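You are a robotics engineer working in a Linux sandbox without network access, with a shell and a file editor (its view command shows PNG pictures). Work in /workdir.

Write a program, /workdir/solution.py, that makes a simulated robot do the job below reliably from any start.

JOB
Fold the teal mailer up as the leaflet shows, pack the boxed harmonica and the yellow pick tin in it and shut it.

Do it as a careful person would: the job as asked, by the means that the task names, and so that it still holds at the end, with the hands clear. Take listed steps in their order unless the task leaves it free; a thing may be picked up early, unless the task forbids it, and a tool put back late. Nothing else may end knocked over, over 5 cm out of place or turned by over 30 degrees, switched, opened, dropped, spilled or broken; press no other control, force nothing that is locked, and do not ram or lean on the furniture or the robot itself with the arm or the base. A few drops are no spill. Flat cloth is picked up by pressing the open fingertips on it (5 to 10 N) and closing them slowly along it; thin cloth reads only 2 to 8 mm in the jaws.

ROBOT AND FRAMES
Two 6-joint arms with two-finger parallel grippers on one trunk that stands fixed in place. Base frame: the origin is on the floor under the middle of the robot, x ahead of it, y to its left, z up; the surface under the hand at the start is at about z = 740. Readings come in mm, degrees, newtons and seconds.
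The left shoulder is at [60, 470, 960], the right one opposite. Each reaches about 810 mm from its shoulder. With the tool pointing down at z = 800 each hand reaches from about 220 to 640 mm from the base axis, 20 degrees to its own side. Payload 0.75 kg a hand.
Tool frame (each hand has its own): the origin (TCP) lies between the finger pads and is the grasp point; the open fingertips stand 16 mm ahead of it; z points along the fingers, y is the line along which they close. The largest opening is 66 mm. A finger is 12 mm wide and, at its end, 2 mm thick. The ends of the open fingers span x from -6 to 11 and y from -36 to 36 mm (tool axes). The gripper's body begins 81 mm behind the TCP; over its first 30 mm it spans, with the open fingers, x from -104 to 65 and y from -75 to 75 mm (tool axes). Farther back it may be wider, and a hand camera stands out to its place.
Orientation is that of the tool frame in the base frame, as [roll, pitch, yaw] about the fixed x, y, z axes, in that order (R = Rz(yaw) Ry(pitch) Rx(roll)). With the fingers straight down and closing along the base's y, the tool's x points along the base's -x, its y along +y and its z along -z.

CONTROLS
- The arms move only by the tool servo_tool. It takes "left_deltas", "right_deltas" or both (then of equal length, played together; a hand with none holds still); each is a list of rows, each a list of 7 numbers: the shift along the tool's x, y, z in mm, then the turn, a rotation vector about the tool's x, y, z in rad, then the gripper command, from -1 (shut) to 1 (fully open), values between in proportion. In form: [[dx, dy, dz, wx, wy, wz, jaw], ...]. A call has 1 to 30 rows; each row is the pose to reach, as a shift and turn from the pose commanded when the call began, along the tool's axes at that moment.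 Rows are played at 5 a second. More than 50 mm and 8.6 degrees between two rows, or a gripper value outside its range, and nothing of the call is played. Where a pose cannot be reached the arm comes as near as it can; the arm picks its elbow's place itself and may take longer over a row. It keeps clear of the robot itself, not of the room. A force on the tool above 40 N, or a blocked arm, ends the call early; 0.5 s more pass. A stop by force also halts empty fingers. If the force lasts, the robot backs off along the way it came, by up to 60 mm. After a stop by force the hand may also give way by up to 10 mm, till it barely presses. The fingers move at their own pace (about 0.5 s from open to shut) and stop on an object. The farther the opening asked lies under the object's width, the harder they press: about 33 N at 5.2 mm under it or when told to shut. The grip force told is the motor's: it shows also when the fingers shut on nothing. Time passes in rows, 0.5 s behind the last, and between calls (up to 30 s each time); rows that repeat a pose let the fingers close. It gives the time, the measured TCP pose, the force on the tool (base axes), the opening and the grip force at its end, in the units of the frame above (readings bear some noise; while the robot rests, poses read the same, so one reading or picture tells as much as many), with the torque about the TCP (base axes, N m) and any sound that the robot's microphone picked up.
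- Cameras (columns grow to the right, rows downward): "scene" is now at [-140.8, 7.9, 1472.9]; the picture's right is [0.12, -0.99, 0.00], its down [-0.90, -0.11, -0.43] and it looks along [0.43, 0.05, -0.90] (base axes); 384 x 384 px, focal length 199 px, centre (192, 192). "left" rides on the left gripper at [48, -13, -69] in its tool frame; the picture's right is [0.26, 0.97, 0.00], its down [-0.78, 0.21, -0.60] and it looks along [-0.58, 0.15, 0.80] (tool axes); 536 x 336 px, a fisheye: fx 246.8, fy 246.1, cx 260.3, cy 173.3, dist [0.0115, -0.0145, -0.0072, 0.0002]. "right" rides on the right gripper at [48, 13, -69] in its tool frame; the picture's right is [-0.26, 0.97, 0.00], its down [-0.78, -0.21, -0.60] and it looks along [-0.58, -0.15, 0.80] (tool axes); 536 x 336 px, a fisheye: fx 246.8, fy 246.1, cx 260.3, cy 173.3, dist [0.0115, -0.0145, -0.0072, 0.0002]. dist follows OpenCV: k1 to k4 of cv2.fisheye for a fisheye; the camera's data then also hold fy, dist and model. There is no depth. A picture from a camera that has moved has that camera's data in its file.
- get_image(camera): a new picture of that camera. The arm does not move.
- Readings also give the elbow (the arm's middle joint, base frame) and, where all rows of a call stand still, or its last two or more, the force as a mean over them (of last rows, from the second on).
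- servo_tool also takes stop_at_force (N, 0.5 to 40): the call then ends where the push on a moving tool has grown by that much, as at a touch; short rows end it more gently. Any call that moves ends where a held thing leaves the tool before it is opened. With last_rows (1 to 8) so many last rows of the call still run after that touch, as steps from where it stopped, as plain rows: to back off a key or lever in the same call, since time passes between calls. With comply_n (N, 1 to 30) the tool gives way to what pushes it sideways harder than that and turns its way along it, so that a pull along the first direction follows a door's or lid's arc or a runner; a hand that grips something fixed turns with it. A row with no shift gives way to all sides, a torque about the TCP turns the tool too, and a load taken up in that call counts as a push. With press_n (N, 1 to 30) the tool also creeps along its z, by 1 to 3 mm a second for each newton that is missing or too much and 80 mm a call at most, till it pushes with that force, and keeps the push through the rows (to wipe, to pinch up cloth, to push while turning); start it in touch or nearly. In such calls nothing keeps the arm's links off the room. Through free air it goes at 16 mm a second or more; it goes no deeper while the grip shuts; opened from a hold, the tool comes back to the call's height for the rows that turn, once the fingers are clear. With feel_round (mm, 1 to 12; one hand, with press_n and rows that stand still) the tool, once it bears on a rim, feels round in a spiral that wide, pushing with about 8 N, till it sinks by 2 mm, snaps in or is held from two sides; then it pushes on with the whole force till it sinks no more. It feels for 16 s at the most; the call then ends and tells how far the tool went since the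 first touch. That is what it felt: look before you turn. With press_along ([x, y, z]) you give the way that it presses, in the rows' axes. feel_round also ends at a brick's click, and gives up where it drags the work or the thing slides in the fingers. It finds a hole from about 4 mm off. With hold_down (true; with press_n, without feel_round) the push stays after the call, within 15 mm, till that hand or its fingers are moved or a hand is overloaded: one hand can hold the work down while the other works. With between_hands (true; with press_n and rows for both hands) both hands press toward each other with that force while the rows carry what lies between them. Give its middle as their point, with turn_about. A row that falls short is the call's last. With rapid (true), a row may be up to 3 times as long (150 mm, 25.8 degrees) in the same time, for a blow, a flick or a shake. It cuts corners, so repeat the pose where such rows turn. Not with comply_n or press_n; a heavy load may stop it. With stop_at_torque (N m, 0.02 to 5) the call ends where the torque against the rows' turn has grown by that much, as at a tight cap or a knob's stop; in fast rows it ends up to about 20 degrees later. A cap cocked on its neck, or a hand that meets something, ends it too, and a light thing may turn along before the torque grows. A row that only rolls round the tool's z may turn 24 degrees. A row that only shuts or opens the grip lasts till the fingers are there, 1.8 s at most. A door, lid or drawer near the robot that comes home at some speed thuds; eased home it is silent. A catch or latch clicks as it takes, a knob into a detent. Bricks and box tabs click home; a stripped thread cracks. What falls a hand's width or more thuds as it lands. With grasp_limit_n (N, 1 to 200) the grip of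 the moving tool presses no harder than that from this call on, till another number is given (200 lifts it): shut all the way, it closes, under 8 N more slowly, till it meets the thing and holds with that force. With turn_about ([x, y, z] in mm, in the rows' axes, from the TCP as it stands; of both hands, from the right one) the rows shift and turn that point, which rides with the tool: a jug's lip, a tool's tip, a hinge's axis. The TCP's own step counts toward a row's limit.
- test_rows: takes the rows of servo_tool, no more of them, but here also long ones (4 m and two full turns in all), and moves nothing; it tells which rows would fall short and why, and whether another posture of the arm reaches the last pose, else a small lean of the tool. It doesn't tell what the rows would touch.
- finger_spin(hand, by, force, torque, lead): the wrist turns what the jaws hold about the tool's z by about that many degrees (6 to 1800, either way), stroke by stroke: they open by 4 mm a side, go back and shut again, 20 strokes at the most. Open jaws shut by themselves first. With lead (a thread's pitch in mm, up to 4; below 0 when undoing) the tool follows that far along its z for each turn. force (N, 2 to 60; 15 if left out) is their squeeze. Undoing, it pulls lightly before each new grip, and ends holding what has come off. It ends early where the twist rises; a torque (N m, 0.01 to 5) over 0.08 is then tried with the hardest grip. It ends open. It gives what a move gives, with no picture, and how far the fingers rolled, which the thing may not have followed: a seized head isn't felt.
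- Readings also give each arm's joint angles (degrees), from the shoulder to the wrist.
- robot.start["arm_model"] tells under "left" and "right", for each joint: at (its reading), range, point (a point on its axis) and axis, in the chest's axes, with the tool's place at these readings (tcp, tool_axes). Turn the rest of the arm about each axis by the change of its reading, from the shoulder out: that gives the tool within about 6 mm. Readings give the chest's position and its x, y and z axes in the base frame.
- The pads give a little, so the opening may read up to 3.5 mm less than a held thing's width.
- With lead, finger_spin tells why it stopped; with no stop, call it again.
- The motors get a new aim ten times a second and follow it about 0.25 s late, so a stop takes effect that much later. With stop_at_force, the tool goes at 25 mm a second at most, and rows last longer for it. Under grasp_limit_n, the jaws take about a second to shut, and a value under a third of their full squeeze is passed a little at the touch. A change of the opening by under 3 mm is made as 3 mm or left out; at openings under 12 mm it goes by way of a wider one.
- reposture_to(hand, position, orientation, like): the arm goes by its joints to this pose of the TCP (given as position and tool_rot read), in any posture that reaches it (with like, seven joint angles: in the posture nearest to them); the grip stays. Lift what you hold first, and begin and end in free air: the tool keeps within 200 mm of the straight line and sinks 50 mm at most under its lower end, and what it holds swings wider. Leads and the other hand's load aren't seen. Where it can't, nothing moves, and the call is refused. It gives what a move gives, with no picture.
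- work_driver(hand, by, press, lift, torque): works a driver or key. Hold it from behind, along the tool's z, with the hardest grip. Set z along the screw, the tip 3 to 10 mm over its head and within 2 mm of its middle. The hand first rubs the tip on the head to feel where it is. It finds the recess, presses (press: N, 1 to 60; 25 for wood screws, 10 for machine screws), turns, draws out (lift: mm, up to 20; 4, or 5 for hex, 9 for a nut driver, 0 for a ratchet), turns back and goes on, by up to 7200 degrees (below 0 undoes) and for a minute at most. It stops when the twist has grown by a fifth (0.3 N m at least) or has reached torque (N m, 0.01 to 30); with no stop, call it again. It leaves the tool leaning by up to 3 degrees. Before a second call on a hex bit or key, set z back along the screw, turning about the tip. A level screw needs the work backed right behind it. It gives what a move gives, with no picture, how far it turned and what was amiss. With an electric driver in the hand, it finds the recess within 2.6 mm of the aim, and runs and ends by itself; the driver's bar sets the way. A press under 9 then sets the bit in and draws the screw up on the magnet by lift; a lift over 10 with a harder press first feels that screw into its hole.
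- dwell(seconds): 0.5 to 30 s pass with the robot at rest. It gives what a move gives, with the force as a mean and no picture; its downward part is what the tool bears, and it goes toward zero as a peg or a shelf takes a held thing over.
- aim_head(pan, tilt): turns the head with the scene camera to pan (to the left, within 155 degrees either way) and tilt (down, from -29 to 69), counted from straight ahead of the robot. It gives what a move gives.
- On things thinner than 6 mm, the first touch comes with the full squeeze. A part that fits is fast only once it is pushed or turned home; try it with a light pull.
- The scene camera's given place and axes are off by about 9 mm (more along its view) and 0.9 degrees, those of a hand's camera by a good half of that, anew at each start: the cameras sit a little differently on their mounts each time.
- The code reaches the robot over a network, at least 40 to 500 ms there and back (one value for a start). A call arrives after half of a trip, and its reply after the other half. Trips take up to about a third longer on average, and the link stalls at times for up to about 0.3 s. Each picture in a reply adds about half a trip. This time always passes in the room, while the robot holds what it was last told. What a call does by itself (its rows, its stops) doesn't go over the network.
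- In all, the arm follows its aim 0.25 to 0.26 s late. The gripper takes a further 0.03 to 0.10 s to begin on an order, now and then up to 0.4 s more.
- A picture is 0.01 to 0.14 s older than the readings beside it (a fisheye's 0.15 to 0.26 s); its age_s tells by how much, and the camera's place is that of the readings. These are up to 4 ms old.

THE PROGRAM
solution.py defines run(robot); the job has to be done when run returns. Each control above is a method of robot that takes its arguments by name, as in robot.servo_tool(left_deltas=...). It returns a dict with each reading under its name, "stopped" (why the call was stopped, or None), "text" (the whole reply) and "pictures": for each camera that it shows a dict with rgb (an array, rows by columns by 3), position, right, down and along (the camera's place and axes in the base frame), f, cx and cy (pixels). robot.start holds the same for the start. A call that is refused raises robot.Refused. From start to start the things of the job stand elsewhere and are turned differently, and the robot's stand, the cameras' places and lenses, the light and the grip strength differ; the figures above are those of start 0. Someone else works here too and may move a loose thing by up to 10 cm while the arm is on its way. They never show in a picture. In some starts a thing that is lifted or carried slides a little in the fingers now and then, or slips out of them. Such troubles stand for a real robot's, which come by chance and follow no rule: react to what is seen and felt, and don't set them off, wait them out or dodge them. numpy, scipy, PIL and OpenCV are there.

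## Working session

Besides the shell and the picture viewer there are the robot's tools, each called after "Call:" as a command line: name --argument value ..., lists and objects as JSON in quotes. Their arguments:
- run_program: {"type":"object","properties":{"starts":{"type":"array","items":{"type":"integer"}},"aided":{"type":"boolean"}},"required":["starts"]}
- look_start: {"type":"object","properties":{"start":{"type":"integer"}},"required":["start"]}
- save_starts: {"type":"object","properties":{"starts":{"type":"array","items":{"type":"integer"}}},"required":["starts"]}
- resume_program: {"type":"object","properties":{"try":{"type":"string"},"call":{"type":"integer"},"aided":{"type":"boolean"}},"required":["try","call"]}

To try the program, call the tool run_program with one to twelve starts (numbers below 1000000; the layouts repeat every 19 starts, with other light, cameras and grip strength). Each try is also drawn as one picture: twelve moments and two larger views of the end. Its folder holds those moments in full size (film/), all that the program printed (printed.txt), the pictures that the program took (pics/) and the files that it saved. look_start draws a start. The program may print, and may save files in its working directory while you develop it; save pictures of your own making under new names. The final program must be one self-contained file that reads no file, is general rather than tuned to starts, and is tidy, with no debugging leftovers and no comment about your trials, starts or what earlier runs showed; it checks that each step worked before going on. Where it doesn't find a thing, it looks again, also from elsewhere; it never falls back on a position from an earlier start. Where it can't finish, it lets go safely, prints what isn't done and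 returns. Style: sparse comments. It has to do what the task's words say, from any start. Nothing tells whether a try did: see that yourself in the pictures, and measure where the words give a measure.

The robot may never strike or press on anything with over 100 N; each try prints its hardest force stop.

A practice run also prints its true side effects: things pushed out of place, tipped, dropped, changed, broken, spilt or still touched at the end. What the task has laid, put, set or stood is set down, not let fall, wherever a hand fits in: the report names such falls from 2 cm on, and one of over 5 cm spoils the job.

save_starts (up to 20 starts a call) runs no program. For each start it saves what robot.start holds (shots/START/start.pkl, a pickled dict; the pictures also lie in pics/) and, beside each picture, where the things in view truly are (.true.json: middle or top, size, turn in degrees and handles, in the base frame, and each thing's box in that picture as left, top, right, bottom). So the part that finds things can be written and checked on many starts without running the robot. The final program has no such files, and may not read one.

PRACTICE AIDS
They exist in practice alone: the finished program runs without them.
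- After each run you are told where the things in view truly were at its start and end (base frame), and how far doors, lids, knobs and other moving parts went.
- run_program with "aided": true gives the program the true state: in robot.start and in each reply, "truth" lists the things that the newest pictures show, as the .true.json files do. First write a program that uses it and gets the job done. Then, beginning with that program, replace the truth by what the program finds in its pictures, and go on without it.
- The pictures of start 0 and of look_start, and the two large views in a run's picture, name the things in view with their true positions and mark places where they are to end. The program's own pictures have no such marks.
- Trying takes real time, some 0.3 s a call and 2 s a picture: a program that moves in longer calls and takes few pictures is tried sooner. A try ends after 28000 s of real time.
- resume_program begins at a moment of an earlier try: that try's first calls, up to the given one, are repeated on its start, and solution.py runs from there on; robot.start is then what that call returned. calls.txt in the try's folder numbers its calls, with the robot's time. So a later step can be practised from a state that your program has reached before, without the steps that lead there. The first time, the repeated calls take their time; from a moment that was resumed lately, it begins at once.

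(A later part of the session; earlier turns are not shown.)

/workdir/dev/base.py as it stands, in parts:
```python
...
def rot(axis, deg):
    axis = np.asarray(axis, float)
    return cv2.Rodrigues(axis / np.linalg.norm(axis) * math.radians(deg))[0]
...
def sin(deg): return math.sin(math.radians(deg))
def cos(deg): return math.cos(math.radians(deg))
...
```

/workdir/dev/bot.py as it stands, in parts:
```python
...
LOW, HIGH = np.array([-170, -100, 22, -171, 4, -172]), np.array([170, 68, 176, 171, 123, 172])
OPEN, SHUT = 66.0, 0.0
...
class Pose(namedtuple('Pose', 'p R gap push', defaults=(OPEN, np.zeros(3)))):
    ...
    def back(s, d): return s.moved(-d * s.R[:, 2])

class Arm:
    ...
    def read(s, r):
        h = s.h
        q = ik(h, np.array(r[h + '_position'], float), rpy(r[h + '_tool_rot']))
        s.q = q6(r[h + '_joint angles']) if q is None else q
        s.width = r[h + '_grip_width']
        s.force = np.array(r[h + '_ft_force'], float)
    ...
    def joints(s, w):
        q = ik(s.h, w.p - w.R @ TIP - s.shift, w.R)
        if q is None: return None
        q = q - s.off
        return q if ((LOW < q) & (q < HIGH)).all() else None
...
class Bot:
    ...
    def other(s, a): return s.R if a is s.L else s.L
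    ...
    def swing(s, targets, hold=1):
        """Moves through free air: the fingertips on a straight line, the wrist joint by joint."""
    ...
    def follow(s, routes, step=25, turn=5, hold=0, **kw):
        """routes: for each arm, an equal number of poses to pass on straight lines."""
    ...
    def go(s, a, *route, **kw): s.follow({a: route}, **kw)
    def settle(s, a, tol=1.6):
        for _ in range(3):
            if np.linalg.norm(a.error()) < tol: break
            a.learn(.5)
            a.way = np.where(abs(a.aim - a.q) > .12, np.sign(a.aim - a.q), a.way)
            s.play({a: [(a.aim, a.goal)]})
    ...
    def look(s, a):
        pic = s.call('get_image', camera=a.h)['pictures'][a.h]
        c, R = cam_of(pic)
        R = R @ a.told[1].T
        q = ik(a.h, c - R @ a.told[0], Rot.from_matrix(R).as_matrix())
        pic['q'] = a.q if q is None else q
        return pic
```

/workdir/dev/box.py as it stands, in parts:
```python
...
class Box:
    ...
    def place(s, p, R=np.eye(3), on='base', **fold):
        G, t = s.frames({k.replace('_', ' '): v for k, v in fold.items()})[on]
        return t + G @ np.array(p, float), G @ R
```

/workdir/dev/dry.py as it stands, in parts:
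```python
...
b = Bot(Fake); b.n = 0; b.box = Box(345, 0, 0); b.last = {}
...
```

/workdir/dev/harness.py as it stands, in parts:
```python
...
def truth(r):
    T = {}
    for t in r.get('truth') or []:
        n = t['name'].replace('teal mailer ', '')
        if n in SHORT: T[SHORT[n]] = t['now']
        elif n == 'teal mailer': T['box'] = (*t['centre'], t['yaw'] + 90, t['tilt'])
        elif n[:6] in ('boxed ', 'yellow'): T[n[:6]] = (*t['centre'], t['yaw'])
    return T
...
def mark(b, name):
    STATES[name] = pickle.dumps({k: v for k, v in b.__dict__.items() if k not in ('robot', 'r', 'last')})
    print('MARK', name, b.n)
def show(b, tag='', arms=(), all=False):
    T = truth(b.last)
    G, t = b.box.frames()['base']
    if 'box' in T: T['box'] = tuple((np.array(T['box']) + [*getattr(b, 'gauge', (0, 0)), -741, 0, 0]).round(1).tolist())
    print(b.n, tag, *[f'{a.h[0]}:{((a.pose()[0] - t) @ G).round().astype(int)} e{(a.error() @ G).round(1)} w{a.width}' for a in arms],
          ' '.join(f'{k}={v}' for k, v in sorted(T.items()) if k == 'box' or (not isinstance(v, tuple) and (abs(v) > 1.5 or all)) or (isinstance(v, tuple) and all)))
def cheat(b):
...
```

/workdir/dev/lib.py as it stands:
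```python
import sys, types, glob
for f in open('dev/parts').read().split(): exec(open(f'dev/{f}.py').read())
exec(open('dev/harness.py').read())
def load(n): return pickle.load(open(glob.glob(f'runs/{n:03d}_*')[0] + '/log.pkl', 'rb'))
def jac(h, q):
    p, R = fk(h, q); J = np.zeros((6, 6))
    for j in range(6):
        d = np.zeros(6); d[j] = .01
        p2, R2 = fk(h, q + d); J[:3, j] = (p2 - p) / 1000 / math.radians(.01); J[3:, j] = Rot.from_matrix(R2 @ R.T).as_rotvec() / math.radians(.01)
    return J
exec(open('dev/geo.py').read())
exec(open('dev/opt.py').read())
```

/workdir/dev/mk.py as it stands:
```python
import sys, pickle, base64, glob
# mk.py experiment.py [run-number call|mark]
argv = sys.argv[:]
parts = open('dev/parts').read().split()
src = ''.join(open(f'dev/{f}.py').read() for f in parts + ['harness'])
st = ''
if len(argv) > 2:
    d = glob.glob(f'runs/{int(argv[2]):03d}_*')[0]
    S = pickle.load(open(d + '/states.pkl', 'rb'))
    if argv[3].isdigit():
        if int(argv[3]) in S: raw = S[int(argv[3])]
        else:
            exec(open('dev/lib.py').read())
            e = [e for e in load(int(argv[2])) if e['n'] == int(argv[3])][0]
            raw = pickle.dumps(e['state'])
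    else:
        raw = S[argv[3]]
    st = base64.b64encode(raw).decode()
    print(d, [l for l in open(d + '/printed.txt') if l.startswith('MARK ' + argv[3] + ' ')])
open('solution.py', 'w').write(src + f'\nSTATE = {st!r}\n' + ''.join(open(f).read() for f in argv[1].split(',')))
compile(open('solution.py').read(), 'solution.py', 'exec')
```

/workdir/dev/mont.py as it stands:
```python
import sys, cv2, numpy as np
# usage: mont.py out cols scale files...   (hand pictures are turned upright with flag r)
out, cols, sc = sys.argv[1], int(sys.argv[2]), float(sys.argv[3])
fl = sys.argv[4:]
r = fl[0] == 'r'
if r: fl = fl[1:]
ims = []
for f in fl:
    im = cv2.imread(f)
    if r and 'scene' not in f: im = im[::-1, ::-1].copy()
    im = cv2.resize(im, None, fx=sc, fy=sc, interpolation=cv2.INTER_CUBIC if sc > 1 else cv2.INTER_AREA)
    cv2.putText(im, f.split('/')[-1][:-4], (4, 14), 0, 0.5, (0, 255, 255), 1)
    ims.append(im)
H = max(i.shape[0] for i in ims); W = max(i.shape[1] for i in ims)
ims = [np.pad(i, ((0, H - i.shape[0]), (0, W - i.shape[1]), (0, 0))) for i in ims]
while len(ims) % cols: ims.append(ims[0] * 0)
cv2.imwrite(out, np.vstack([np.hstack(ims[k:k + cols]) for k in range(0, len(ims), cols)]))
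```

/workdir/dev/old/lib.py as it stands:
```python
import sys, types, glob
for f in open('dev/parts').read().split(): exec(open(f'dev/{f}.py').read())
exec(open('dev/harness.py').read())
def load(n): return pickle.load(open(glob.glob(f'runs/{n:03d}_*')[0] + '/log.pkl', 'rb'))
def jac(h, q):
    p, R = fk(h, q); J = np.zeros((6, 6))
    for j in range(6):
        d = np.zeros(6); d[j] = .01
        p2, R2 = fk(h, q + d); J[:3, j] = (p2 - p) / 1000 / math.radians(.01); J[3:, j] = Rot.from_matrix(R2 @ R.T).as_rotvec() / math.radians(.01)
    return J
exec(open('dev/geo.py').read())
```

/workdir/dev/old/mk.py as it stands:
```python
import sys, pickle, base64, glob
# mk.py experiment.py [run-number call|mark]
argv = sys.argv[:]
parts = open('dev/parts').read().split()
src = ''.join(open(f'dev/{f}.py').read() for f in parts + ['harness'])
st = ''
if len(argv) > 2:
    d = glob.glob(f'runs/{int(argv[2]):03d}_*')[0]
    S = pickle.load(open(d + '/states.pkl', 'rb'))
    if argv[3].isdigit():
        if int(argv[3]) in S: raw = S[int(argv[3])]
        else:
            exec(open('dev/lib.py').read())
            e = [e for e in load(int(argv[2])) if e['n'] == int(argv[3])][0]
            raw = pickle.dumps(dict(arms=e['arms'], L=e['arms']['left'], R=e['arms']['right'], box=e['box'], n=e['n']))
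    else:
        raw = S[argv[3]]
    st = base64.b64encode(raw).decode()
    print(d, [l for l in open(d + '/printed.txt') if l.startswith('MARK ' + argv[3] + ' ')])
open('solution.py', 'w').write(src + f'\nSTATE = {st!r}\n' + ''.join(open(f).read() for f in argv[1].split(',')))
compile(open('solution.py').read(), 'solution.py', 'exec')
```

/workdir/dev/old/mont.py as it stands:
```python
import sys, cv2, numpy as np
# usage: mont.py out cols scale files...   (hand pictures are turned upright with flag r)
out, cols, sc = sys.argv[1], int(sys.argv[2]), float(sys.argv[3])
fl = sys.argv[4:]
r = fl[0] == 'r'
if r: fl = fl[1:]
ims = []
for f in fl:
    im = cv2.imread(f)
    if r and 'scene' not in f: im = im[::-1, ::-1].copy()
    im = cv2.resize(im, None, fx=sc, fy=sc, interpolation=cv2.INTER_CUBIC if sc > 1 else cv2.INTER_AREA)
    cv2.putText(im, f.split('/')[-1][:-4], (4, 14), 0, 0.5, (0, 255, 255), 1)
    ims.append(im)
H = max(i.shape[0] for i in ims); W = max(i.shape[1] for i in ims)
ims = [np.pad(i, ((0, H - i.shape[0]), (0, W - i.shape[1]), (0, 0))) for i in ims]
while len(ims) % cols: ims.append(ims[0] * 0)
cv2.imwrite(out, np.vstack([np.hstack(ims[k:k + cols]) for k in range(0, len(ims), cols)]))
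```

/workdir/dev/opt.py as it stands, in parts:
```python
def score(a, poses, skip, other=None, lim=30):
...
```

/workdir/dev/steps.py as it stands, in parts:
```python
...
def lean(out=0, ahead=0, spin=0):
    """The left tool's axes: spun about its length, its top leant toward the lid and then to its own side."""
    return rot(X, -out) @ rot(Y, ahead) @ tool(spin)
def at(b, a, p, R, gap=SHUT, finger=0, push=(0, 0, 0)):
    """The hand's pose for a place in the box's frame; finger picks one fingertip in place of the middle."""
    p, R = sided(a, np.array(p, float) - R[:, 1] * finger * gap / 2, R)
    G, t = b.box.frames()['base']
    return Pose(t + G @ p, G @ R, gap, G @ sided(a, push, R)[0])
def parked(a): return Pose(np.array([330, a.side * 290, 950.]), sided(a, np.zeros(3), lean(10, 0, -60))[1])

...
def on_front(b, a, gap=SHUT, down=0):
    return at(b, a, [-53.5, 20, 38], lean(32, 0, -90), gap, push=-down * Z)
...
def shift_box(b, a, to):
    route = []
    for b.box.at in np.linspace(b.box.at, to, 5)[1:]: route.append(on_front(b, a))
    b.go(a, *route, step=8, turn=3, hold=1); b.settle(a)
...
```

Call:
resume_program --try "036_start4" --call 96 --aided true

```text
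start 4: the program ran to its end; ended at 478 s after 81 calls; force stops 0; side effects: fan box front is still touched; picture: runs/039_start4/film.png
truly, at the start (base frame, mm): teal mailer middle [334.0, 8.0, 741.0], turned -81.0 degrees; boxed harmonica middle [427.0, 414.0, 750.0], turned -150.0 degrees; teal mailer inside top [338.0, 9.0, 743.0], turned -81.0 degrees; yellow pick tin middle [335.0, -280.0, 748.0], turned -90.0 degrees; teal mailer right front ear middle [269.0, -111.0, 741.0], turned to -0.0 degrees (shut 90.0, open 0.0); teal mailer left inner wall middle [306.0, 192.0, 741.0], turned to 0.0 degrees (shut 90.0, open 0.0); teal mailer left wall top middle [311.0, 160.0, 741.0], turned to 0.0 degrees (shut 90.0, open 0.0); teal mailer front wall middle [252.0, -4.0, 741.0], turned to 0.0 degrees (shut 90.0, open 0.0); teal mailer right outer wall middle [352.0, -109.0, 741.0], turned to -0.0 degrees (shut 90.0, open 0.0); teal mailer left back ear middle [399.0, 128.0, 741.0], turned to 0.0 degrees (shut 90.0, open 0.0); teal mailer left outer wall middle [316.0, 126.0, 741.0], turned to -0.0 degrees (shut 90.0, open 0.0); teal mailer right wall top middle [358.0, -143.0, 741.0], turned to 0.0 degrees (shut 90.0, open 0.0); teal mailer right inner wall middle [363.0, -176.0, 741.0], turned to 0.0 degrees (shut 90.0, open 0.0); teal mailer left lid wing middle [484.0, 132.0, 741.0], turned to 0.0 degrees (shut 90.0, open 0.0); teal mailer right back ear middle [432.0, -86.0, 741.0], turned to 0.0 degrees (shut 90.0, open 0.0); teal mailer left front ear middle [236.0, 103.0, 741.0], turned to -0.0 degrees (shut 90.0, open 0.0)
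truly, at the end (base frame, mm): teal mailer middle [388.0, -18.0, 742.0], turned -75.0 degrees; boxed harmonica middle [427.0, 414.0, 750.0], turned -150.0 degrees; teal mailer inside top [392.0, -17.0, 743.0], turned -75.0 degrees; yellow pick tin middle [335.0, -280.0, 748.0], turned -90.0 degrees; teal mailer front wall middle [337.0, -32.0, 772.0], turned to 89.5 degrees (shut 90.0, open 0.0); teal mailer left front ear middle [338.0, 54.0, 771.0], turned to 94.7 degrees (shut 90.0, open 0.0); teal mailer right front ear middle [381.0, -106.0, 771.0], turned to 94.5 degrees (shut 90.0, open 0.0); teal mailer right wall top middle [428.0, -166.0, 742.0], turned to 0.1 degrees (shut 90.0, open 0.0); teal mailer left back ear middle [404.0, 77.0, 776.0], turned to 81.6 degrees (shut 90.0, open 0.0); teal mailer right outer wall middle [419.0, -133.0, 742.0], turned to 0.2 degrees (shut 90.0, open 0.0); teal mailer right inner wall middle [437.0, -198.0, 742.0], turned to -0.1 degrees (shut 90.0, open 0.0); teal mailer right back ear middle [449.0, -93.0, 776.0], turned to 82.6 degrees (shut 90.0, open 0.0); teal mailer left outer wall middle [358.0, 97.0, 742.0], turned to 0.3 degrees (shut 90.0, open 0.0); teal mailer back wall middle [449.0, -2.0, 771.0], turned to 73.6 degrees (shut 90.0, open 0.0); teal mailer right lid wing middle [497.0, -92.0, 850.0], turned to 0.1 degrees (shut 90.0, open 0.0); teal mailer left wall top middle [349.0, 129.0, 742.0], turned to 0.3 degrees (shut 90.0, open 0.0)
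truly, parts that move: teal mailer right front ear turns from 90 (shut) to 0 (open) degrees: -0 at the start, -14.3 to 160 on the way, 94.5 at the end; teal mailer left inner wall turns from 90 (shut) to 0 (open) degrees: 0 at the start, 0 to 0.1 on the way, 0.1 at the end; teal mailer left wall top turns from 90 (shut) to 0 (open) degrees: 0 at the start, 0 to 0.3 on the way, 0.3 at the end; teal mailer front wall turns from 90 (shut) to 0 (open) degrees: 0 at the start, 0 to 89.8 on the way, 89.5 at the end; teal mailer right outer wall turns from 90 (shut) to 0 (open) degrees: -0 at the start, -0 to 0.2 on the way, 0.2 at the end; teal mailer left back ear turns from 90 (shut) to 0 (open) degrees: 0 at the start, -4.8 to 142.5 on the way, 81.6 at the end; teal mailer left outer wall turns from 90 (shut) to 0 (open) degrees: -0 at the start, -0 to 0.3 on the way, 0.3 at the end; teal mailer right wall top turns from 90 (shut) to 0 (open) degrees: 0 at the start, 0 to 0.1 on the way, 0.1 at the end
.4 Rfe=-14.2 box=(387.8, 14.7, 1.0, -15.0, 0.0)
123 120 l:[-19  68  23] e[-1.7 -3.1 -0.5] w0.0 B=74.1 F=89.4 Lbe=81.6 Lfe=126.3 Rbe=-9.4 Rfe=-14.2 box=(387.8, 14.7, 1.0, -15.0, 0.0)
124 147 l:[-28  59  23] e[-0.3  2.5 -1.3] w0.0 r:[-53 -19  39] e[-1.4  0.1  0.5] w1.7 B=74.1 F=89.0 Lbe=81.6 Lfe=159.6 Rbe=-9.4 Rfe=-14.2 box=(387.8, 14.7, 1.0, -15.0, 0.0)
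127 [-2.77 -0.9   0.  ] l:[-29  58  24] e[-1.1  1.2 -0.3] w0.0 r:[-53 -19  39] e[-1.9  0.   0.5] w2.0 B=74.1 F=88.5 Lbe=81.6 Lfe=160.1 Rbe=-9.4 Rfe=-14.2 box=(387.8, 15.7, 1.0, -15.0, 0.0)
129 away l:[-25 168  87] e[ 0.3  0.4 -0.3] w0.0 B=74.1 F=88.9 Lbe=81.6 Lfe=94.7 Rbe=-9.4 Rfe=-14.2 box=(387.8, 15.7, 1.0, -15.0, 0.0)
MARK earsleft 135
144 grasp l:[-54  20  38] e[-0.1 -0.2 -0.2] w1.7 B=74.2 F=89.7 Lbe=81.6 Lfe=94.7 Rbe=-9.4 Rfe=-14.2 box=(385.8, 16.7, 1.0, -15.0, 0.0)
146 held l:[-53  20  37] e[ 0.1  0.1 -0.8] w1.7 B=74.3 F=89.7 Lbe=81.6 Lfe=94.7 Rbe=-9.4 Rfe=-14.2 box=(389.8, -14.3, 1.0, 15.0, 0.0)
154 60 r:[  29 -109   24] e[-0.7  0.7  0. ] w0.0 B=89.9 F=89.5 Lbe=81.6 Lfe=94.7 Rbe=61.8 Rfe=-14.2 box=(389.8, -13.3, 0.0, 16.0, 0.0)
155 120 r:[ 23 -70  26] e[0.1 1.9 1.6] w0.0 B=79.0 F=89.5 Lbe=81.6 Lfe=94.7 Rbe=114.6 Rfe=-14.2 box=(389.8, -13.3, 1.0, 16.0, 0.0)
156 147 r:[ 36 -55  26] e[2.3 1.3 2. ] w0.0 l:[-53  20  37] e[ 0.1  0.9 -1. ] w2.0 B=73.6 F=89.5 Lbe=81.6 Lfe=94.7 Rbe=142.3 Rfe=-14.2 box=(389.8, -13.3, 1.0, 16.0, 0.0)
159 [1.28 1.42 0.  ] r:[ 36 -55  25] e[2.2 1.2 0.7] w0.0 l:[-53  20  37] e[ 0.1  0.9 -1. ] w2.0 B=73.6 F=89.5 Lbe=81.6 Lfe=94.7 Rbe=142.4 Rfe=-14.2 box=(389.8, -13.3, 1.0, 16.0, 0.0)
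161 away r:[ -14 -158   82] e[1.3 1.5 0.4] w0.0 B=73.6 F=89.5 Lbe=81.6 Lfe=94.7 Rbe=82.6 Rfe=-14.2 box=(389.8, -13.3, 1.0, 16.0, 0.0)
164 60 r:[ -23 -109   24] e[ 0.8  0.2 -0.4] w0.0 B=73.6 F=89.6 Lbe=81.6 Lfe=94.7 Rbe=82.6 Rfe=55.9 box=(389.8, -13.3, 1.0, 16.0, 0.0)
165 120 r:[-19 -68  23] e[-1.3  3.  -1.1] w0.0 B=73.6 F=89.6 Lbe=81.6 Lfe=94.7 Rbe=82.6 Rfe=128.5 box=(389.8, -13.3, 1.0, 16.0, 0.0)
166 147 r:[-25 -61  22] e[ 2.3 -4.7 -1.8] w0.0 l:[-54  20  37] e[-0.4  0.9 -1.2] w2.0 B=73.6 F=89.2 Lbe=81.6 Lfe=94.7 Rbe=82.6 Rfe=158.6 box=(389.8, -13.3, 1.0, 15.0, 0.0)
169 [-4.56  1.48  0.  ] r:[-28 -60  22] e[-0.6 -3.9 -2. ] w0.0 l:[-55  20  37] e[-1.6  0.8 -1.2] w2.0 B=73.6 F=87.9 Lbe=81.6 Lfe=94.7 Rbe=82.6 Rfe=160.0 box=(388.8, -13.3, 1.0, 15.0, 0.0)
171 away r:[ -25 -167   87] e[ 0.1  0.1 -0.6] w0.0 B=73.6 F=89.4 Lbe=81.6 Lfe=94.7 Rbe=82.6 Rfe=94.5 box=(388.8, -13.3, 1.0, 15.0, 0.0)
MARK earsright 177
```

```bash
cd /workdir; cut -c1-200 runs/039_start4/printed.txt | sed 's/box=(\(.*\))/\1/' | head -40
```

```text
100 grasp r:[-53 -19  39] e[0.2 1.  1.3] w1.7 B=84.2 F=89.5 Lfe=-14.3 Rbe=-9.4 Rfe=-14.3 385.8, -5.3, 1.0, 4.0, 0.0
104 held r:[-55 -20  39] e[-1.2 -0.2  0.8] w1.7 B=82.8 F=89.5 Lfe=-14.3 Rbe=-9.4 Rfe=-14.3 387.8, 14.7, 1.0, -15.0, 0.0
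112 60 l:[ 25 110  23] e[-1.3  0.1 -0.8] w0.0 B=89.1 F=89.4 Lbe=62.0 Lfe=-14.2 Rbe=-9.4 Rfe=-14.2 387.8, 14.7, 1.0, -15.0, 0.0
113 120 l:[20 70 24] e[ 0.1 -1.5  0.1] w0.0 B=78.9 F=89.4 Lbe=115.9 Lfe=-14.2 Rbe=-9.4 Rfe=-14.2 387.8, 14.7, 1.0, -15.0, 0.0
114 147 l:[31 56 26] e[ 0.6 -0.2  1.6] w0.0 r:[-53 -19  39] e[-1.3  0.   0.7] w1.7 B=74.1 F=89.4 Lbe=141.1 Lfe=-14.2 Rbe=-9.4 Rfe=-14.2 387.8, 14.7, 1.0, -15.0, 0.0
117 [ 1.19 -1.32  0.  ] l:[28 57 23] e[-2.2  0.4 -0.8] w0.0 r:[-53 -19  39] e[-1.3  0.   0.7] w1.7 B=74.1 F=89.4 Lbe=138.1 Lfe=-14.2 Rbe=-9.4 Rfe=-14.2 387.8, 14.7, 1.0, -15.0, 0.0
119 away l:[-17 159  81] e[ 1.  -0.4 -1. ] w0.0 B=74.1 F=89.4 Lbe=81.6 Lfe=-14.2 Rbe=-9.4 Rfe=-14.2 387.8, 14.7, 1.0, -15.0, 0.0
122 60 l:[-26 109  23] e[-1.9 -0.1 -1.5] w0.0 B=74.1 F=89.4 Lbe=81.6 Lfe=56.8 Rbe=-9.4 Rfe=-14.2 387.8, 14.7, 1.0, -15.0, 0.0
123 120 l:[-19  68  23] e[-1.7 -3.1 -0.5] w0.0 B=74.1 F=89.4 Lbe=81.6 Lfe=126.3 Rbe=-9.4 Rfe=-14.2 387.8, 14.7, 1.0, -15.0, 0.0
124 147 l:[-28  59  23] e[-0.3  2.5 -1.3] w0.0 r:[-53 -19  39] e[-1.4  0.1  0.5] w1.7 B=74.1 F=89.0 Lbe=81.6 Lfe=159.6 Rbe=-9.4 Rfe=-14.2 387.8, 14.7, 1.0, -15.0, 0.0
127 [-2.77 -0.9   0.  ] l:[-29  58  24] e[-1.1  1.2 -0.3] w0.0 r:[-53 -19  39] e[-1.9  0.   0.5] w2.0 B=74.1 F=88.5 Lbe=81.6 Lfe=160.1 Rbe=-9.4 Rfe=-14.2 387.8, 15.7, 1.0, -15.0, 0.0
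129 away l:[-25 168  87] e[ 0.3  0.4 -0.3] w0.0 B=74.1 F=88.9 Lbe=81.6 Lfe=94.7 Rbe=-9.4 Rfe=-14.2 387.8, 15.7, 1.0, -15.0, 0.0
MARK earsleft 135
144 grasp l:[-54  20  38] e[-0.1 -0.2 -0.2] w1.7 B=74.2 F=89.7 Lbe=81.6 Lfe=94.7 Rbe=-9.4 Rfe=-14.2 385.8, 16.7, 1.0, -15.0, 0.0
146 held l:[-53  20  37] e[ 0.1  0.1 -0.8] w1.7 B=74.3 F=89.7 Lbe=81.6 Lfe=94.7 Rbe=-9.4 Rfe=-14.2 389.8, -14.3, 1.0, 15.0, 0.0
154 60 r:[  29 -109   24] e[-0.7  0.7  0. ] w0.0 B=89.9 F=89.5 Lbe=81.6 Lfe=94.7 Rbe=61.8 Rfe=-14.2 389.8, -13.3, 0.0, 16.0, 0.0
155 120 r:[ 23 -70  26] e[0.1 1.9 1.6] w0.0 B=79.0 F=89.5 Lbe=81.6 Lfe=94.7 Rbe=114.6 Rfe=-14.2 389.8, -13.3, 1.0, 16.0, 0.0
156 147 r:[ 36 -55  26] e[2.3 1.3 2. ] w0.0 l:[-53  20  37] e[ 0.1  0.9 -1. ] w2.0 B=73.6 F=89.5 Lbe=81.6 Lfe=94.7 Rbe=142.3 Rfe=-14.2 389.8, -13.3, 1.0, 16.0, 0.0
159 [1.28 1.42 0.  ] r:[ 36 -55  25] e[2.2 1.2 0.7] w0.0 l:[-53  20  37] e[ 0.1  0.9 -1. ] w2.0 B=73.6 F=89.5 Lbe=81.6 Lfe=94.7 Rbe=142.4 Rfe=-14.2 389.8, -13.3, 1.0, 16.0, 0.0
161 away r:[ -14 -158   82] e[1.3 1.5 0.4] w0.0 B=73.6 F=89.5 Lbe=81.6 Lfe=94.7 Rbe=82.6 Rfe=-14.2 389.8, -13.3, 1.0, 16.0, 0.0
164 60 r:[ -23 -109   24] e[ 0.8  0.2 -0.4] w0.0 B=73.6 F=89.6 Lbe=81.6 Lfe=94.7 Rbe=82.6 Rfe=55.9 389.8, -13.3, 1.0, 16.0, 0.0
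165 120 r:[-19 -68  23] e[-1.3  3.  -1.1] w0.0 B=73.6 F=89.6 Lbe=81.6 Lfe=94.7 Rbe=82.6 Rfe=128.5 389.8, -13.3, 1.0, 16.0, 0.0
166 147 r:[-25 -61  22] e[ 2.3 -4.7 -1.8] w0.0 l:[-54  20  37] e[-0.4  0.9 -1.2] w2.0 B=73.6 F=89.2 Lbe=81.6 Lfe=94.7 Rbe=82.6 Rfe=158.6 389.8, -13.3, 1.0, 15.0, 0.0
169 [-4.56  1.48  0.  ] r:[-28 -60  22] e[-0.6 -3.9 -2. ] w0.0 l:[-55  20  37] e[-1.6  0.8 -1.2] w2.0 B=73.6 F=87.9 Lbe=81.6 Lfe=94.7 Rbe=82.6 Rfe=160.0 388.8, -13.3, 1.0, 15.0, 0.0
171 away r:[ -25 -167   87] e[ 0.1  0.1 -0.6] w0.0 B=73.6 F=89.4 Lbe=81.6 Lfe=94.7 Rbe=82.6 Rfe=94.5 388.8, -13.3, 1.0, 15.0, 0.0
MARK earsright 177
```

```bash
cd /workdir; ls runs/039_start4/pics | grep png | tail -9; python3 dev/mont.py v/m.png 2 1 r $(ls runs/039_start4/pics/*.png | tail -8 | sed -n '1p;2p;3p;4p')
```

```text
140_left.png
144_left.png
170_left.png
174_left.png
188_right.png
192_right.png
217_right.png
221_right.png
```

View /workdir/v/m.png

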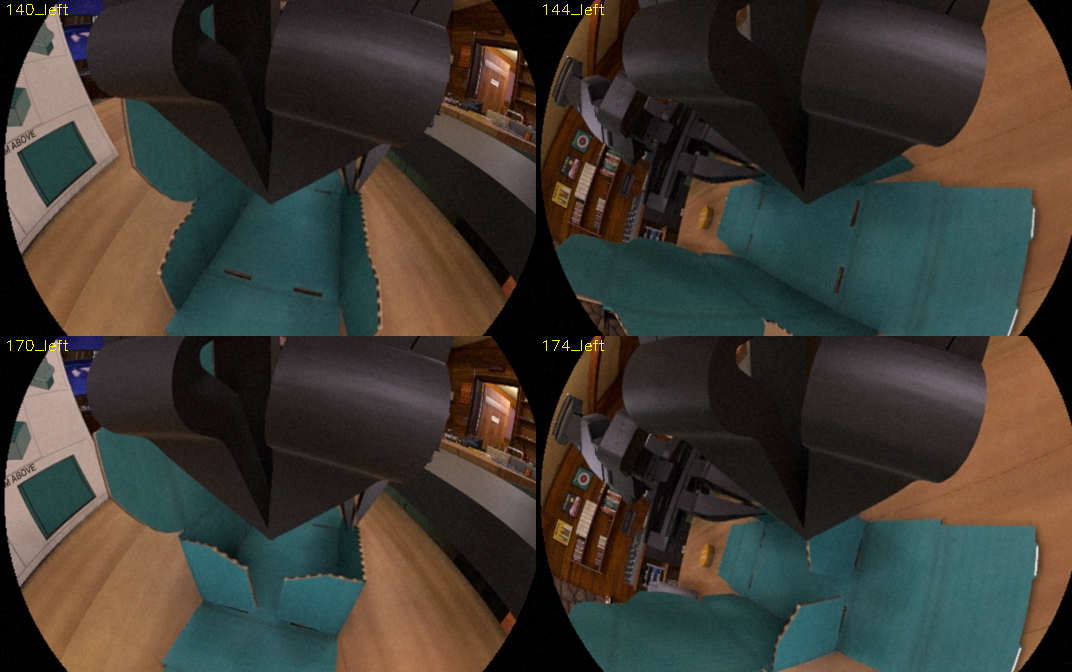

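```bash
cd /workdir; cat > /tmp/s1.py <<'E'
a, o = b.L, b.R
B = Box(0, 0, 0)
def U(t, be, r): return (B.place([0, 156.3 + r, -1], on='left inner', left_outer=t, left_top=be / 2, left_inner=be / 2)[0] - [0, 0, 740])[1:]
for t, be, r, out, gap in ((38,38,36,35,50),(50,52,36,32,50),(60,68,36,28,50),(70,88,36,25,52),(75,98,36,25,48),(84,100,36,25,44),(90,105,36,25,42),(90,120,38,16,42),(90,135,42,6,40),(90,150,44,0,34)):
    u = U(t, be, r); L = u + gap * np.array([cos(out), -sin(out)]); d = L - [88.3, 1.5]
    print(t, be, u.round(), L.round(), 'along', round(d @ [cos(t), sin(t)]), 'off', round(d @ [sin(t), -cos(t)] - 1.5), 'tip', U(t, be, 60).round())
print([U(t, be, 38).round().tolist() for t, be in ((0,0),(15,12),(30,25),(45,40),(60,58),(70,72))])
Arm.ease = lambda s, w: (lambda q: min(np.minimum(q - LOW - [0,0,0,0,10,0], (HIGH - q) * [1, 3, 1, 1, 1, 1]).min(), 99))(s.joints(w))
b.box = Box(392, -38, 18); b.box.fold.update({'front': 90, 'back': 76, 'left front ear': 90, 'left back ear': 90})
h = on_front(b, o)
for out in (35, 45):
  for ahead in (-45, -30, -15, 0, 15, 30):
    for spin in (-180, 0):
        W = [at(b, a, [-5, *p], lean(out, ahead, spin), g, 1 if spin == 0 else -1) for p, g in (((235, 5), 66), ((195, 5), 66), ((160, 75), 45), ((85, 92), 45))]
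        print(out, ahead, spin, score(a, [(w, {}) for w in W], dict.fromkeys(['left outer', 'left top', 'left inner', 'table'], -99), h[:3]), [None if a.joints(w) is None else a.joints(w)[3:].round().tolist() for w in (W[0], W[-1])])
E
python3 dev/dry.py "$(cat /tmp/s1.py)"
```

```text
38 38 [151.  79.] [192.  51.] along 112 off 24 tip [157. 103.]
50 52 [124.  91.] [167.  64.] along 98 off 18 tip [119. 114.]
60 68 [98. 91.] [142.  68.] along 84 off 12 tip [ 83. 110.]
70 88 [74. 81.] [121.  59.] along 65 off 9 tip [52. 90.]
75 98 [65. 73.] [108.  53.] along 55 off 4 tip [41. 76.]
84 100 [54. 67.] [94. 49.] along 47 off -1 tip [30. 65.]
90 105 [47. 60.] [85. 42.] along 41 off -4 tip [24. 54.]
90 120 [48. 49.] [88. 38.] along 36 off -1 tip [29. 38.]
90 135 [50. 37.] [90. 33.] along 32 off 0 tip [38. 24.]
90 150 [57. 27.] [91. 27.] along 26 off 1 tip [49. 14.]
[[194.0, -1.0], [189.0, 35.0], [170.0, 66.0], [140.0, 89.0], [103.0, 96.0], [79.0, 91.0]]
35 -45 -180 (-39.4, 'mount/plate') [[-109.0, 49.0, 28.0], [-79.0, 46.0, -16.0]]
35 -45 0 (-99, 'ik') [[-110.0, 48.0, -153.0], [-79.0, 46.0, 164.0]]
35 -30 -180 (-20.3, 'mount/plate') [[-129.0, 32.0, 36.0], [-70.0, 28.0, -28.0]]
35 -30 0 (-99, 'ik') [[-130.0, 32.0, -145.0], [-70.0, 28.0, 151.0]]
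35 -15 -180 (-12.2, 'joint') [[-170.0, 17.0, 64.0], [-29.0, 15.0, -73.0]]
35 -15 0 (-99, 'ik') [None, [-27.0, 15.0, 104.0]]
35 0 -180 (2.1, 'joint') [[111.0, 18.0, 132.0], [32.0, 23.0, -137.0]]
35 0 0 (2.8, 'joint') [[108.0, 18.0, -46.0], [33.0, 23.0, 42.0]]
35 15 -180 (-99, 'ik') [[77.0, 34.0, 158.0], [48.0, 41.0, -156.0]]
35 15 0 (17.2, 'mount/tuck') [[75.0, 35.0, -21.0], [48.0, 41.0, 24.0]]
35 30 -180 (-99, 'ik') [[63.0, 52.0, 167.0], [53.0, 59.0, -161.0]]
35 30 0 (10.2, 'mount/tuck') [[63.0, 53.0, -13.0], [53.0, 60.0, 19.0]]
45 -45 -180 (-41.4, 'mount/plate') [[-120.0, 55.0, 46.0], [-94.0, 45.0, 5.0]]
45 -45 0 (-99, 'ik') [[-121.0, 55.0, -134.0], None]
45 -30 -180 (-26.8, 'mount/plate') [[-146.0, 44.0, 57.0], [-101.0, 26.0, 7.0]]
45 -30 0 (-99, 'ik') [[-148.0, 44.0, -123.0], None]
45 -15 -180 (-99, 'ik') [None, [-123.0, 6.0, 23.0]]
45 -15 0 (-99, 'ik') [None, [-125.0, 5.0, -155.0]]
45 0 -180 (-99, 'ik') [[132.0, 32.0, 108.0], None]
45 0 0 (4.1, 'joint') [[129.0, 32.0, -71.0], [77.0, 17.0, -4.0]]
45 15 -180 (-99, 'ik') [[95.0, 41.0, 135.0], None]
45 15 0 (25.9, 'mount/left wing') [[94.0, 41.0, -44.0], [69.0, 37.0, -0.0]]
45 30 -180 (-99, 'ik') [[74.0, 55.0, 149.0], None]
45 30 0 (13.3, 'mount/left wing') [[74.0, 55.0, -30.0], [65.0, 57.0, 2.0]]
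```

```bash
cd /workdir; cat >> dev/steps.py <<'E'

def tip_box(b, a, deg):
    """The hand on the front wall tips the box up about the base's edge on its own side."""
    G, pivot = rot(X, -deg), np.array([0, 88, 0])
    return at(b, a, pivot + G @ ([-53.5, 20, 38] - pivot) + deg / 4 * Z, G @ lean(32, 0, -90))
def raise_side(b, a):
    o = b.other(a)
    under = lambda y, z, gap=OPEN: at(b, a, [-5, y, z], lean(45, 15, 0), gap, 1)
    b.swing({a: under(240, 50)}, hold=0)
    b.go(o, tip_box(b, o, 7), hold=1); show(b, 'tipped', [o])
    b.go(a, under(232, 7), hold=1); b.settle(a, 2)
    b.go(a, under(195, 6), step=8); show(b, 'under', [a])
    b.follow({a: [under(194, 14), under(189, 35)], o: [on_front(b, o), on_front(b, o, down=8)]}, step=6, hold=1); show(b, 'down', [a, o])
    for k in ((170, 66, 56), (140, 89, 46), (103, 96, 46), (85, 94, 46)):
        b.go(a, under(*k), step=6, hold=1); show(b, k, [a])
    b.go(a, under(140, 92, 46), under(185, 70, 46), under(215, 75, 46), step=10); show(b, 'rest', [a])
    b.go(a, under(215, 130, 46))
def roll_side(b, a):
    o = b.other(a)
    def jaws(y, z, out, gap): return at(b, a, [-5, y, z], lean(out, np.interp(out, [0, 30], [-14, -22]), -180), gap, 1)
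    b.swing({a: jaws(190, 120, 30, 50)}, hold=0)
    b.go(a, jaws(180, 70, 30, 50), hold=1); b.settle(a, 2); show(b, 'ready', [a])
    for k in ((124, 90, 28, 50), (98, 91, 26, 50), (76, 82, 25, 52), (65, 73, 25, 49), (56, 67, 25, 44), (51, 60, 22, 43), (50, 49, 14, 42), (52, 37, 6, 39), (58, 26, 0, 33)):
        b.go(a, jaws(*k), step=5, hold=1); show(b, k, [a])
    pinch = lambda gap: at(b, a, [-5, 84.8, 20], lean(0, -14, -180), gap)
    b.go(o, on_front(b, o, down=2))
    for gap in (20, 12, 8, 0):
        b.go(a, pinch(gap), hold=3); show(b, gap, [a])
    b.go(a, pinch(26), hold=3); show(b, 'open', [a])
    b.go(a, pinch(26).back(80), step=12); show(b, 'away', [a])
E
python3 - <<'E'
s=open('/workdir/dev/harness.py').read()
s=s.replace("""def show(b, tag='', arms=(), all=False):
    T = truth(b.last)
""","""SHOWN = {}
def show(b, tag='', arms=(), all=False):
    T = truth(b.last)
    T = {k: v for k, v in T.items() if all or np.abs(np.subtract(v, SHOWN.get(k, 0))).max() > .6}
    SHOWN.update(T)
""").replace("if k == 'box' or (not isinstance(v, tuple) and (abs(v) > 1.5 or all)) or (isinstance(v, tuple) and all)","")
open('/workdir/dev/harness.py','w').write(s)
E
cat > dev/e2.py <<'E'
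def park(b): b.swing({a: parked(a) for a in b.arms.values()})
def views(b, a):
    for p, R in (((0, 105, 120), lean(15, 0, -90)),):
        b.swing({a: at(b, a, p, R)}, hold=2); b.look(a)
def main(b):
    a, o = b.R, b.L
    b.swing({a: parked(a)})
    shift_box(b, o, (392, -38 * a.side, 18 * a.side)); show(b, 'held', [o])
    raise_side(b, a); mark(b, 'raised')
    roll_side(b, a); mark(b, 'rolled')
    views(b, a)
E
python3 dev/dry.py "
b.box=Box(389,-14,15); b.box.fold.update(front=90,back=75); LIM=10
for n in PANELS:
    if 'ear' in n: b.box.fold[n]=88
b.L.goal=on_front(b,b.L); b.L.aim=b.L.joints(b.L.goal)
exec(open('dev/e2.py').read()); main(b)" | grep -v '^  --'; python3 dev/mk.py dev/e2.py 39 earsright
```

```text
2 shift_box l 13 {'l:cam/front': 6, 'l:cam/left front ear': 7}
15 roll_side r 4 {'r:mount/plate': 8}
16 roll_side r 13 {'r:mount/plate': 10}
31 roll_side r 7 {'r:rail/omount': -1}
32 views r 18 {'r:rail/omount': 0}
runs/039_start4 ['MARK earsright 177\n']
```

```bash
cd /workdir; sed -i 's/b.go(a, pinch(26).back(80), step=12)/b.go(a, pinch(26).back(52), at(b, a, [-15, 120, 95], lean(0, -14, -180), 26), step=12)/' dev/steps.py; sed -i 's/((0, 105, 120), lean(15, 0, -90))/((0, 125, 110), lean(30, 0, -90))/' dev/e2.py
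python3 dev/dry.py "
b.box=Box(389,-14,15); b.box.fold.update(front=90,back=75); LIM=10
for n in PANELS:
    if 'ear' in n: b.box.fold[n]=88
b.L.goal=on_front(b,b.L); b.L.aim=b.L.joints(b.L.goal)
exec(open('dev/e2.py').read()); main(b)" | grep -v '^  --'; python3 dev/mk.py dev/e2.py 39 earsright
```

```text
2 shift_box l 13 {'l:cam/front': 6, 'l:cam/left front ear': 7}
15 roll_side r 4 {'r:mount/plate': 8}
16 roll_side r 13 {'r:mount/plate': 10}
31 roll_side r 9 {'r:rail/omount': 6}
runs/039_start4 ['MARK earsright 177\n']
```

Call:
resume_program --try "039_start4" --call 177 --aided true

```text
start 4: the program ran to its end; ended at 563 s after 37 calls; force stops 0; side effects: fan box front is still touched; picture: runs/040_start4/film.png
truly, at the start (base frame, mm): teal mailer middle [334.0, 8.0, 741.0], turned -81.0 degrees; boxed harmonica middle [427.0, 414.0, 750.0], turned -150.0 degrees; teal mailer inside top [338.0, 9.0, 743.0], turned -81.0 degrees; yellow pick tin middle [335.0, -280.0, 748.0], turned -90.0 degrees; teal mailer right front ear middle [269.0, -111.0, 741.0], turned to -0.0 degrees (shut 90.0, open 0.0); teal mailer left inner wall middle [306.0, 192.0, 741.0], turned to 0.0 degrees (shut 90.0, open 0.0); teal mailer left wall top middle [311.0, 160.0, 741.0], turned to 0.0 degrees (shut 90.0, open 0.0); teal mailer front wall middle [252.0, -4.0, 741.0], turned to 0.0 degrees (shut 90.0, open 0.0); teal mailer right outer wall middle [352.0, -109.0, 741.0], turned to -0.0 degrees (shut 90.0, open 0.0); teal mailer left back ear middle [399.0, 128.0, 741.0], turned to 0.0 degrees (shut 90.0, open 0.0); teal mailer left outer wall middle [316.0, 126.0, 741.0], turned to -0.0 degrees (shut 90.0, open 0.0); teal mailer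 right wall top middle [358.0, -143.0, 741.0], turned to 0.0 degrees (shut 90.0, open 0.0); teal mailer right inner wall middle [363.0, -176.0, 741.0], turned to 0.0 degrees (shut 90.0, open 0.0); teal mailer left lid wing middle [484.0, 132.0, 741.0], turned to 0.0 degrees (shut 90.0, open 0.0); teal mailer right back ear middle [432.0, -86.0, 741.0], turned to 0.0 degrees (shut 90.0, open 0.0); teal mailer left front ear middle [236.0, 103.0, 741.0], turned to -0.0 degrees (shut 90.0, open 0.0)
truly, at the end (base frame, mm): teal mailer middle [388.0, 31.0, 743.0], turned -108.0 degrees; boxed harmonica middle [427.0, 414.0, 750.0], turned -150.0 degrees; teal mailer inside top [391.0, 29.0, 745.0], turned -108.0 degrees; yellow pick tin middle [335.0, -280.0, 748.0], turned -90.0 degrees; teal mailer front wall middle [337.0, 47.0, 775.0], turned to 88.6 degrees (shut 90.0, open 0.0); teal mailer right inner wall middle [358.0, -64.0, 811.0], turned to 66.7 degrees (shut 90.0, open 0.0); teal mailer left front ear middle [385.0, 119.0, 774.0], turned to 94.6 degrees (shut 90.0, open 0.0); teal mailer right wall top middle [349.0, -90.0, 795.0], turned to 35.6 degrees (shut 90.0, open 0.0); teal mailer right lid wing middle [437.0, -90.0, 851.0], turned to 0.1 degrees (shut 90.0, open 0.0); teal mailer right outer wall middle [354.0, -71.0, 768.0], turned to 51.6 degrees (shut 90.0, open 0.0); teal mailer right back ear middle [397.0, -65.0, 777.0], turned to 82.6 degrees (shut 90.0, open 0.0); teal mailer right front ear middle [333.0, -40.0, 774.0], turned to 91.3 degrees (shut 90.0, open 0.0); teal mailer left back ear middle [453.0, 102.0, 776.0], turned to 81.5 degrees (shut 90.0, open 0.0); teal mailer left outer wall middle [425.0, 143.0, 743.0], turned to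 0.6 degrees (shut 90.0, open 0.0); teal mailer back wall middle [446.0, 11.0, 771.0], turned to 75.5 degrees (shut 90.0, open 0.0); teal mailer left wall top middle [436.0, 176.0, 744.0], turned to 0.6 degrees (shut 90.0, open 0.0)
truly, parts that move: teal mailer right front ear turns from 90 (shut) to 0 (open) degrees: -0 at the start, -14.3 to 160 on the way, 91.3 at the end; teal mailer left inner wall turns from 90 (shut) to 0 (open) degrees: 0 at the start, 0 to 0.1 on the way, 0.1 at the end; teal mailer left wall top turns from 90 (shut) to 0 (open) degrees: 0 at the start, 0 to 0.7 on the way, 0.6 at the end; teal mailer front wall turns from 90 (shut) to 0 (open) degrees: 0 at the start, 0 to 90.7 on the way, 88.6 at the end; teal mailer right outer wall turns from 90 (shut) to 0 (open) degrees: -0 at the start, -0 to 90.8 on the way, 51.6 at the end; teal mailer left back ear turns from 90 (shut) to 0 (open) degrees: 0 at the start, -4.8 to 142.5 on the way, 81.5 at the end; teal mailer left outer wall turns from 90 (shut) to 0 (open) degrees: -0 at the start, -0 to 6.1 on the way, 0.6 at the end; teal mailer right wall top turns from 90 (shut) to 0 (open) degrees: 0 at the start, 0 to 68.6 on the way, 35.6 at the end
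91.8, 38.7, 1.0, -18.0, 0.0) boxed =(427.0, 414.0, 750.0, -150.0) yellow=(335.0, -280.0, 748.0, -90.0)
182 tipped l:[-55  25  48] e[-1.2 -0.5 -0.1] w1.7 Lo=6.1 box=(390.8, 39.7, 13.0, -18.0, 7.0)
184 under r:[  -6 -173   27] e[-1.  -1.  -1.9] w65.8 
185 down r:[  -5 -166   58] e[ 0.2 -0.6 -0.1] w66.1 l:[-55  22  37] e[-1.1  2.2 -0.9] w1.7 Lo=0.9 Lt=0.7 Ri=6.3 Ro=14.3 Rt=7.1 box=(391.8, 41.7, 1.0, -18.0, 0.0)
186 (170, 66, 56) r:[  -5 -152   84] e[ 0.  -1.4 -2.2] w56.6 Ri=8.0 Ro=29.0 Rt=9.0
187 (140, 89, 46) r:[  -5 -125  105] e[ 0.4 -1.  -0.1] w45.1 Ri=6.5 Ro=52.7 Rt=7.5
188 (103, 96, 46) r:[ -5 -88 110] e[ 0.4 -1.2 -2. ] w45.1 Rbe=84.4 Ri=5.3 Ro=76.0 Rt=6.4
189 (85, 94, 46) r:[ -5 -71 109] e[ 0.  -1.9 -1. ] w45.1 Rbe=88.6 Ri=4.6 Ro=87.4 Rt=5.6
190 rest r:[  -7 -199   92] e[-1.9  0.2  0.5] w44.8 Rbe=82.6 Ri=1.4 Ro=41.5 Rt=1.4
MARK raised 191
196 ready r:[  -4 -204   56] e[ 1.5 -2.3 -1.2] w49.6 F=90.7 Ri=12.4 Ro=29.5 Rt=10.6 box=(392.8, 42.7, 1.0, -17.0, 0.0)
197 (124, 90, 28, 50) r:[  -8 -147   76] e[-2.6 -0.9 -2.5] w49.8 Ri=9.0 Ro=66.8 Rt=4.7
198 (98, 91, 26, 50) r:[  -8 -120   78] e[-2.7  0.1 -2.3] w49.8 Rbe=86.0 Ri=10.3 Ro=80.2 Rt=5.9
199 (76, 82, 25, 52) r:[  -8 -101   70] e[-2.5 -1.5 -1.3] w52.4 Rbe=91.7 Rfe=97.7 Ri=18.3 Ro=90.7 Rt=19.5 box=(392.8, 42.7, 0.0, -17.0, 0.0)
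200 (65, 73, 25, 49) r:[ -7 -88  63] e[-1.7 -0.8  0.3] w49.3 Rbe=96.3 Rfe=100.9 Rt=54.5
201 (56, 67, 25, 44) r:[ -6 -75  60] e[-1.   0.7  2.3] w43.1 Rbe=99.9 Rfe=97.7 Ri=20.9 Rt=65.9 box=(392.8, 42.7, 1.0, -17.0, 0.0)
202 (51, 60, 22, 43) r:[ -6 -70  56] e[-1.5  1.3  3.6] w43.1 Rbe=100.9 Ri=28.7 Rt=68.6 box=(392.8, 42.7, 0.0, -17.0, 0.0)
203 (50, 49, 14, 42) r:[ -6 -67  48] e[-1.1  3.   3.7] w43.1 Rbe=98.7 Ri=52.1 Rt=62.1
204 (52, 37, 6, 39) r:[ -6 -68  40] e[-0.8  3.5  4.7] w38.1 Rbe=95.8 Rfe=94.8 Ri=73.6 Rt=57.8
205 (58, 26, 0, 33) r:[ -5 -70  34] e[-0.5  4.   8.1] w32.2 Rbe=94.2 Ri=91.5 Rt=52.7
207 20 r:[ -5 -77  32] e[-0.1  8.1 12.4] w22.1 B=74.1 F=89.9 Rbe=89.2 Rfe=92.9 Ri=109.1 Ro=89.3 Rt=48.1 box=(392.8, 41.7, 1.0, -17.0, 0.0)
208 12 r:[ -5 -79  32] e[ 0.2  5.6 12.2] w16.2 B=74.7 Rfe=91.3 Ri=115.5 Rt=49.6
209 8 r:[ -5 -79  32] e[ 0.3  5.6 12.2] w16.2 
210 0 r:[ -5 -79  32] e[ 0.4  5.4 12.2] w16.2 B=75.7 box=(393.8, 41.7, 1.0, -17.0, 0.0)
211 open r:[ -6 -79  32] e[-0.8  6.2 12. ] w26.3 Ri=107.8 Rt=46.0 box=(390.8, 38.7, 1.0, -18.0, 1.0)
212 away r:[ -16 -121   94] e[-1.3 -1.3 -1.1] w26.3 F=89.2 Rbe=82.6 Ri=66.7 Ro=51.6 Rt=35.6 box=(387.8, 35.7, 2.0, -18.0, 1.0)
MARK rolled 212
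```

```bash
cd /workdir; head -5 runs/040_start4/printed.txt | cut -c1-300; grep TEXT runs/040_start4/printed.txt; ls runs/040_start4/pics | grep png | tail -3; python3 dev/mont.py v/m.png 1 1.6 r $(ls runs/040_start4/pics/*.png | tail -1)
```

```text
180 held l:[-54  20  37] e[-0.6  0.3 -0.5] w1.7 B=73.4 F=90.0 Lbe=81.5 Lfe=94.7 Rbe=82.6 Rfe=94.5 box=(391.8, 38.7, 1.0, -18.0, 0.0) boxed =(427.0, 414.0, 750.0, -150.0) yellow=(335.0, -280.0, 748.0, -90.0)
182 tipped l:[-55  25  48] e[-1.2 -0.5 -0.1] w1.7 Lo=6.1 box=(390.8, 39.7, 13.0, -18.0, 7.0)
184 under r:[  -6 -173   27] e[-1.  -1.  -1.9] w65.8 
185 down r:[  -5 -166   58] e[ 0.2 -0.6 -0.1] w66.1 l:[-55  22  37] e[-1.1  2.2 -0.9] w1.7 Lo=0.9 Lt=0.7 Ri=6.3 Ro=14.3 Rt=7.1 box=(391.8, 41.7, 1.0, -18.0, 0.0)
186 (170, 66, 56) r:[  -5 -152   84] e[ 0.  -1.4 -2.2] w56.6 Ri=8.0 Ro=29.0 Rt=9.0
222_right.png
262_right.png
```

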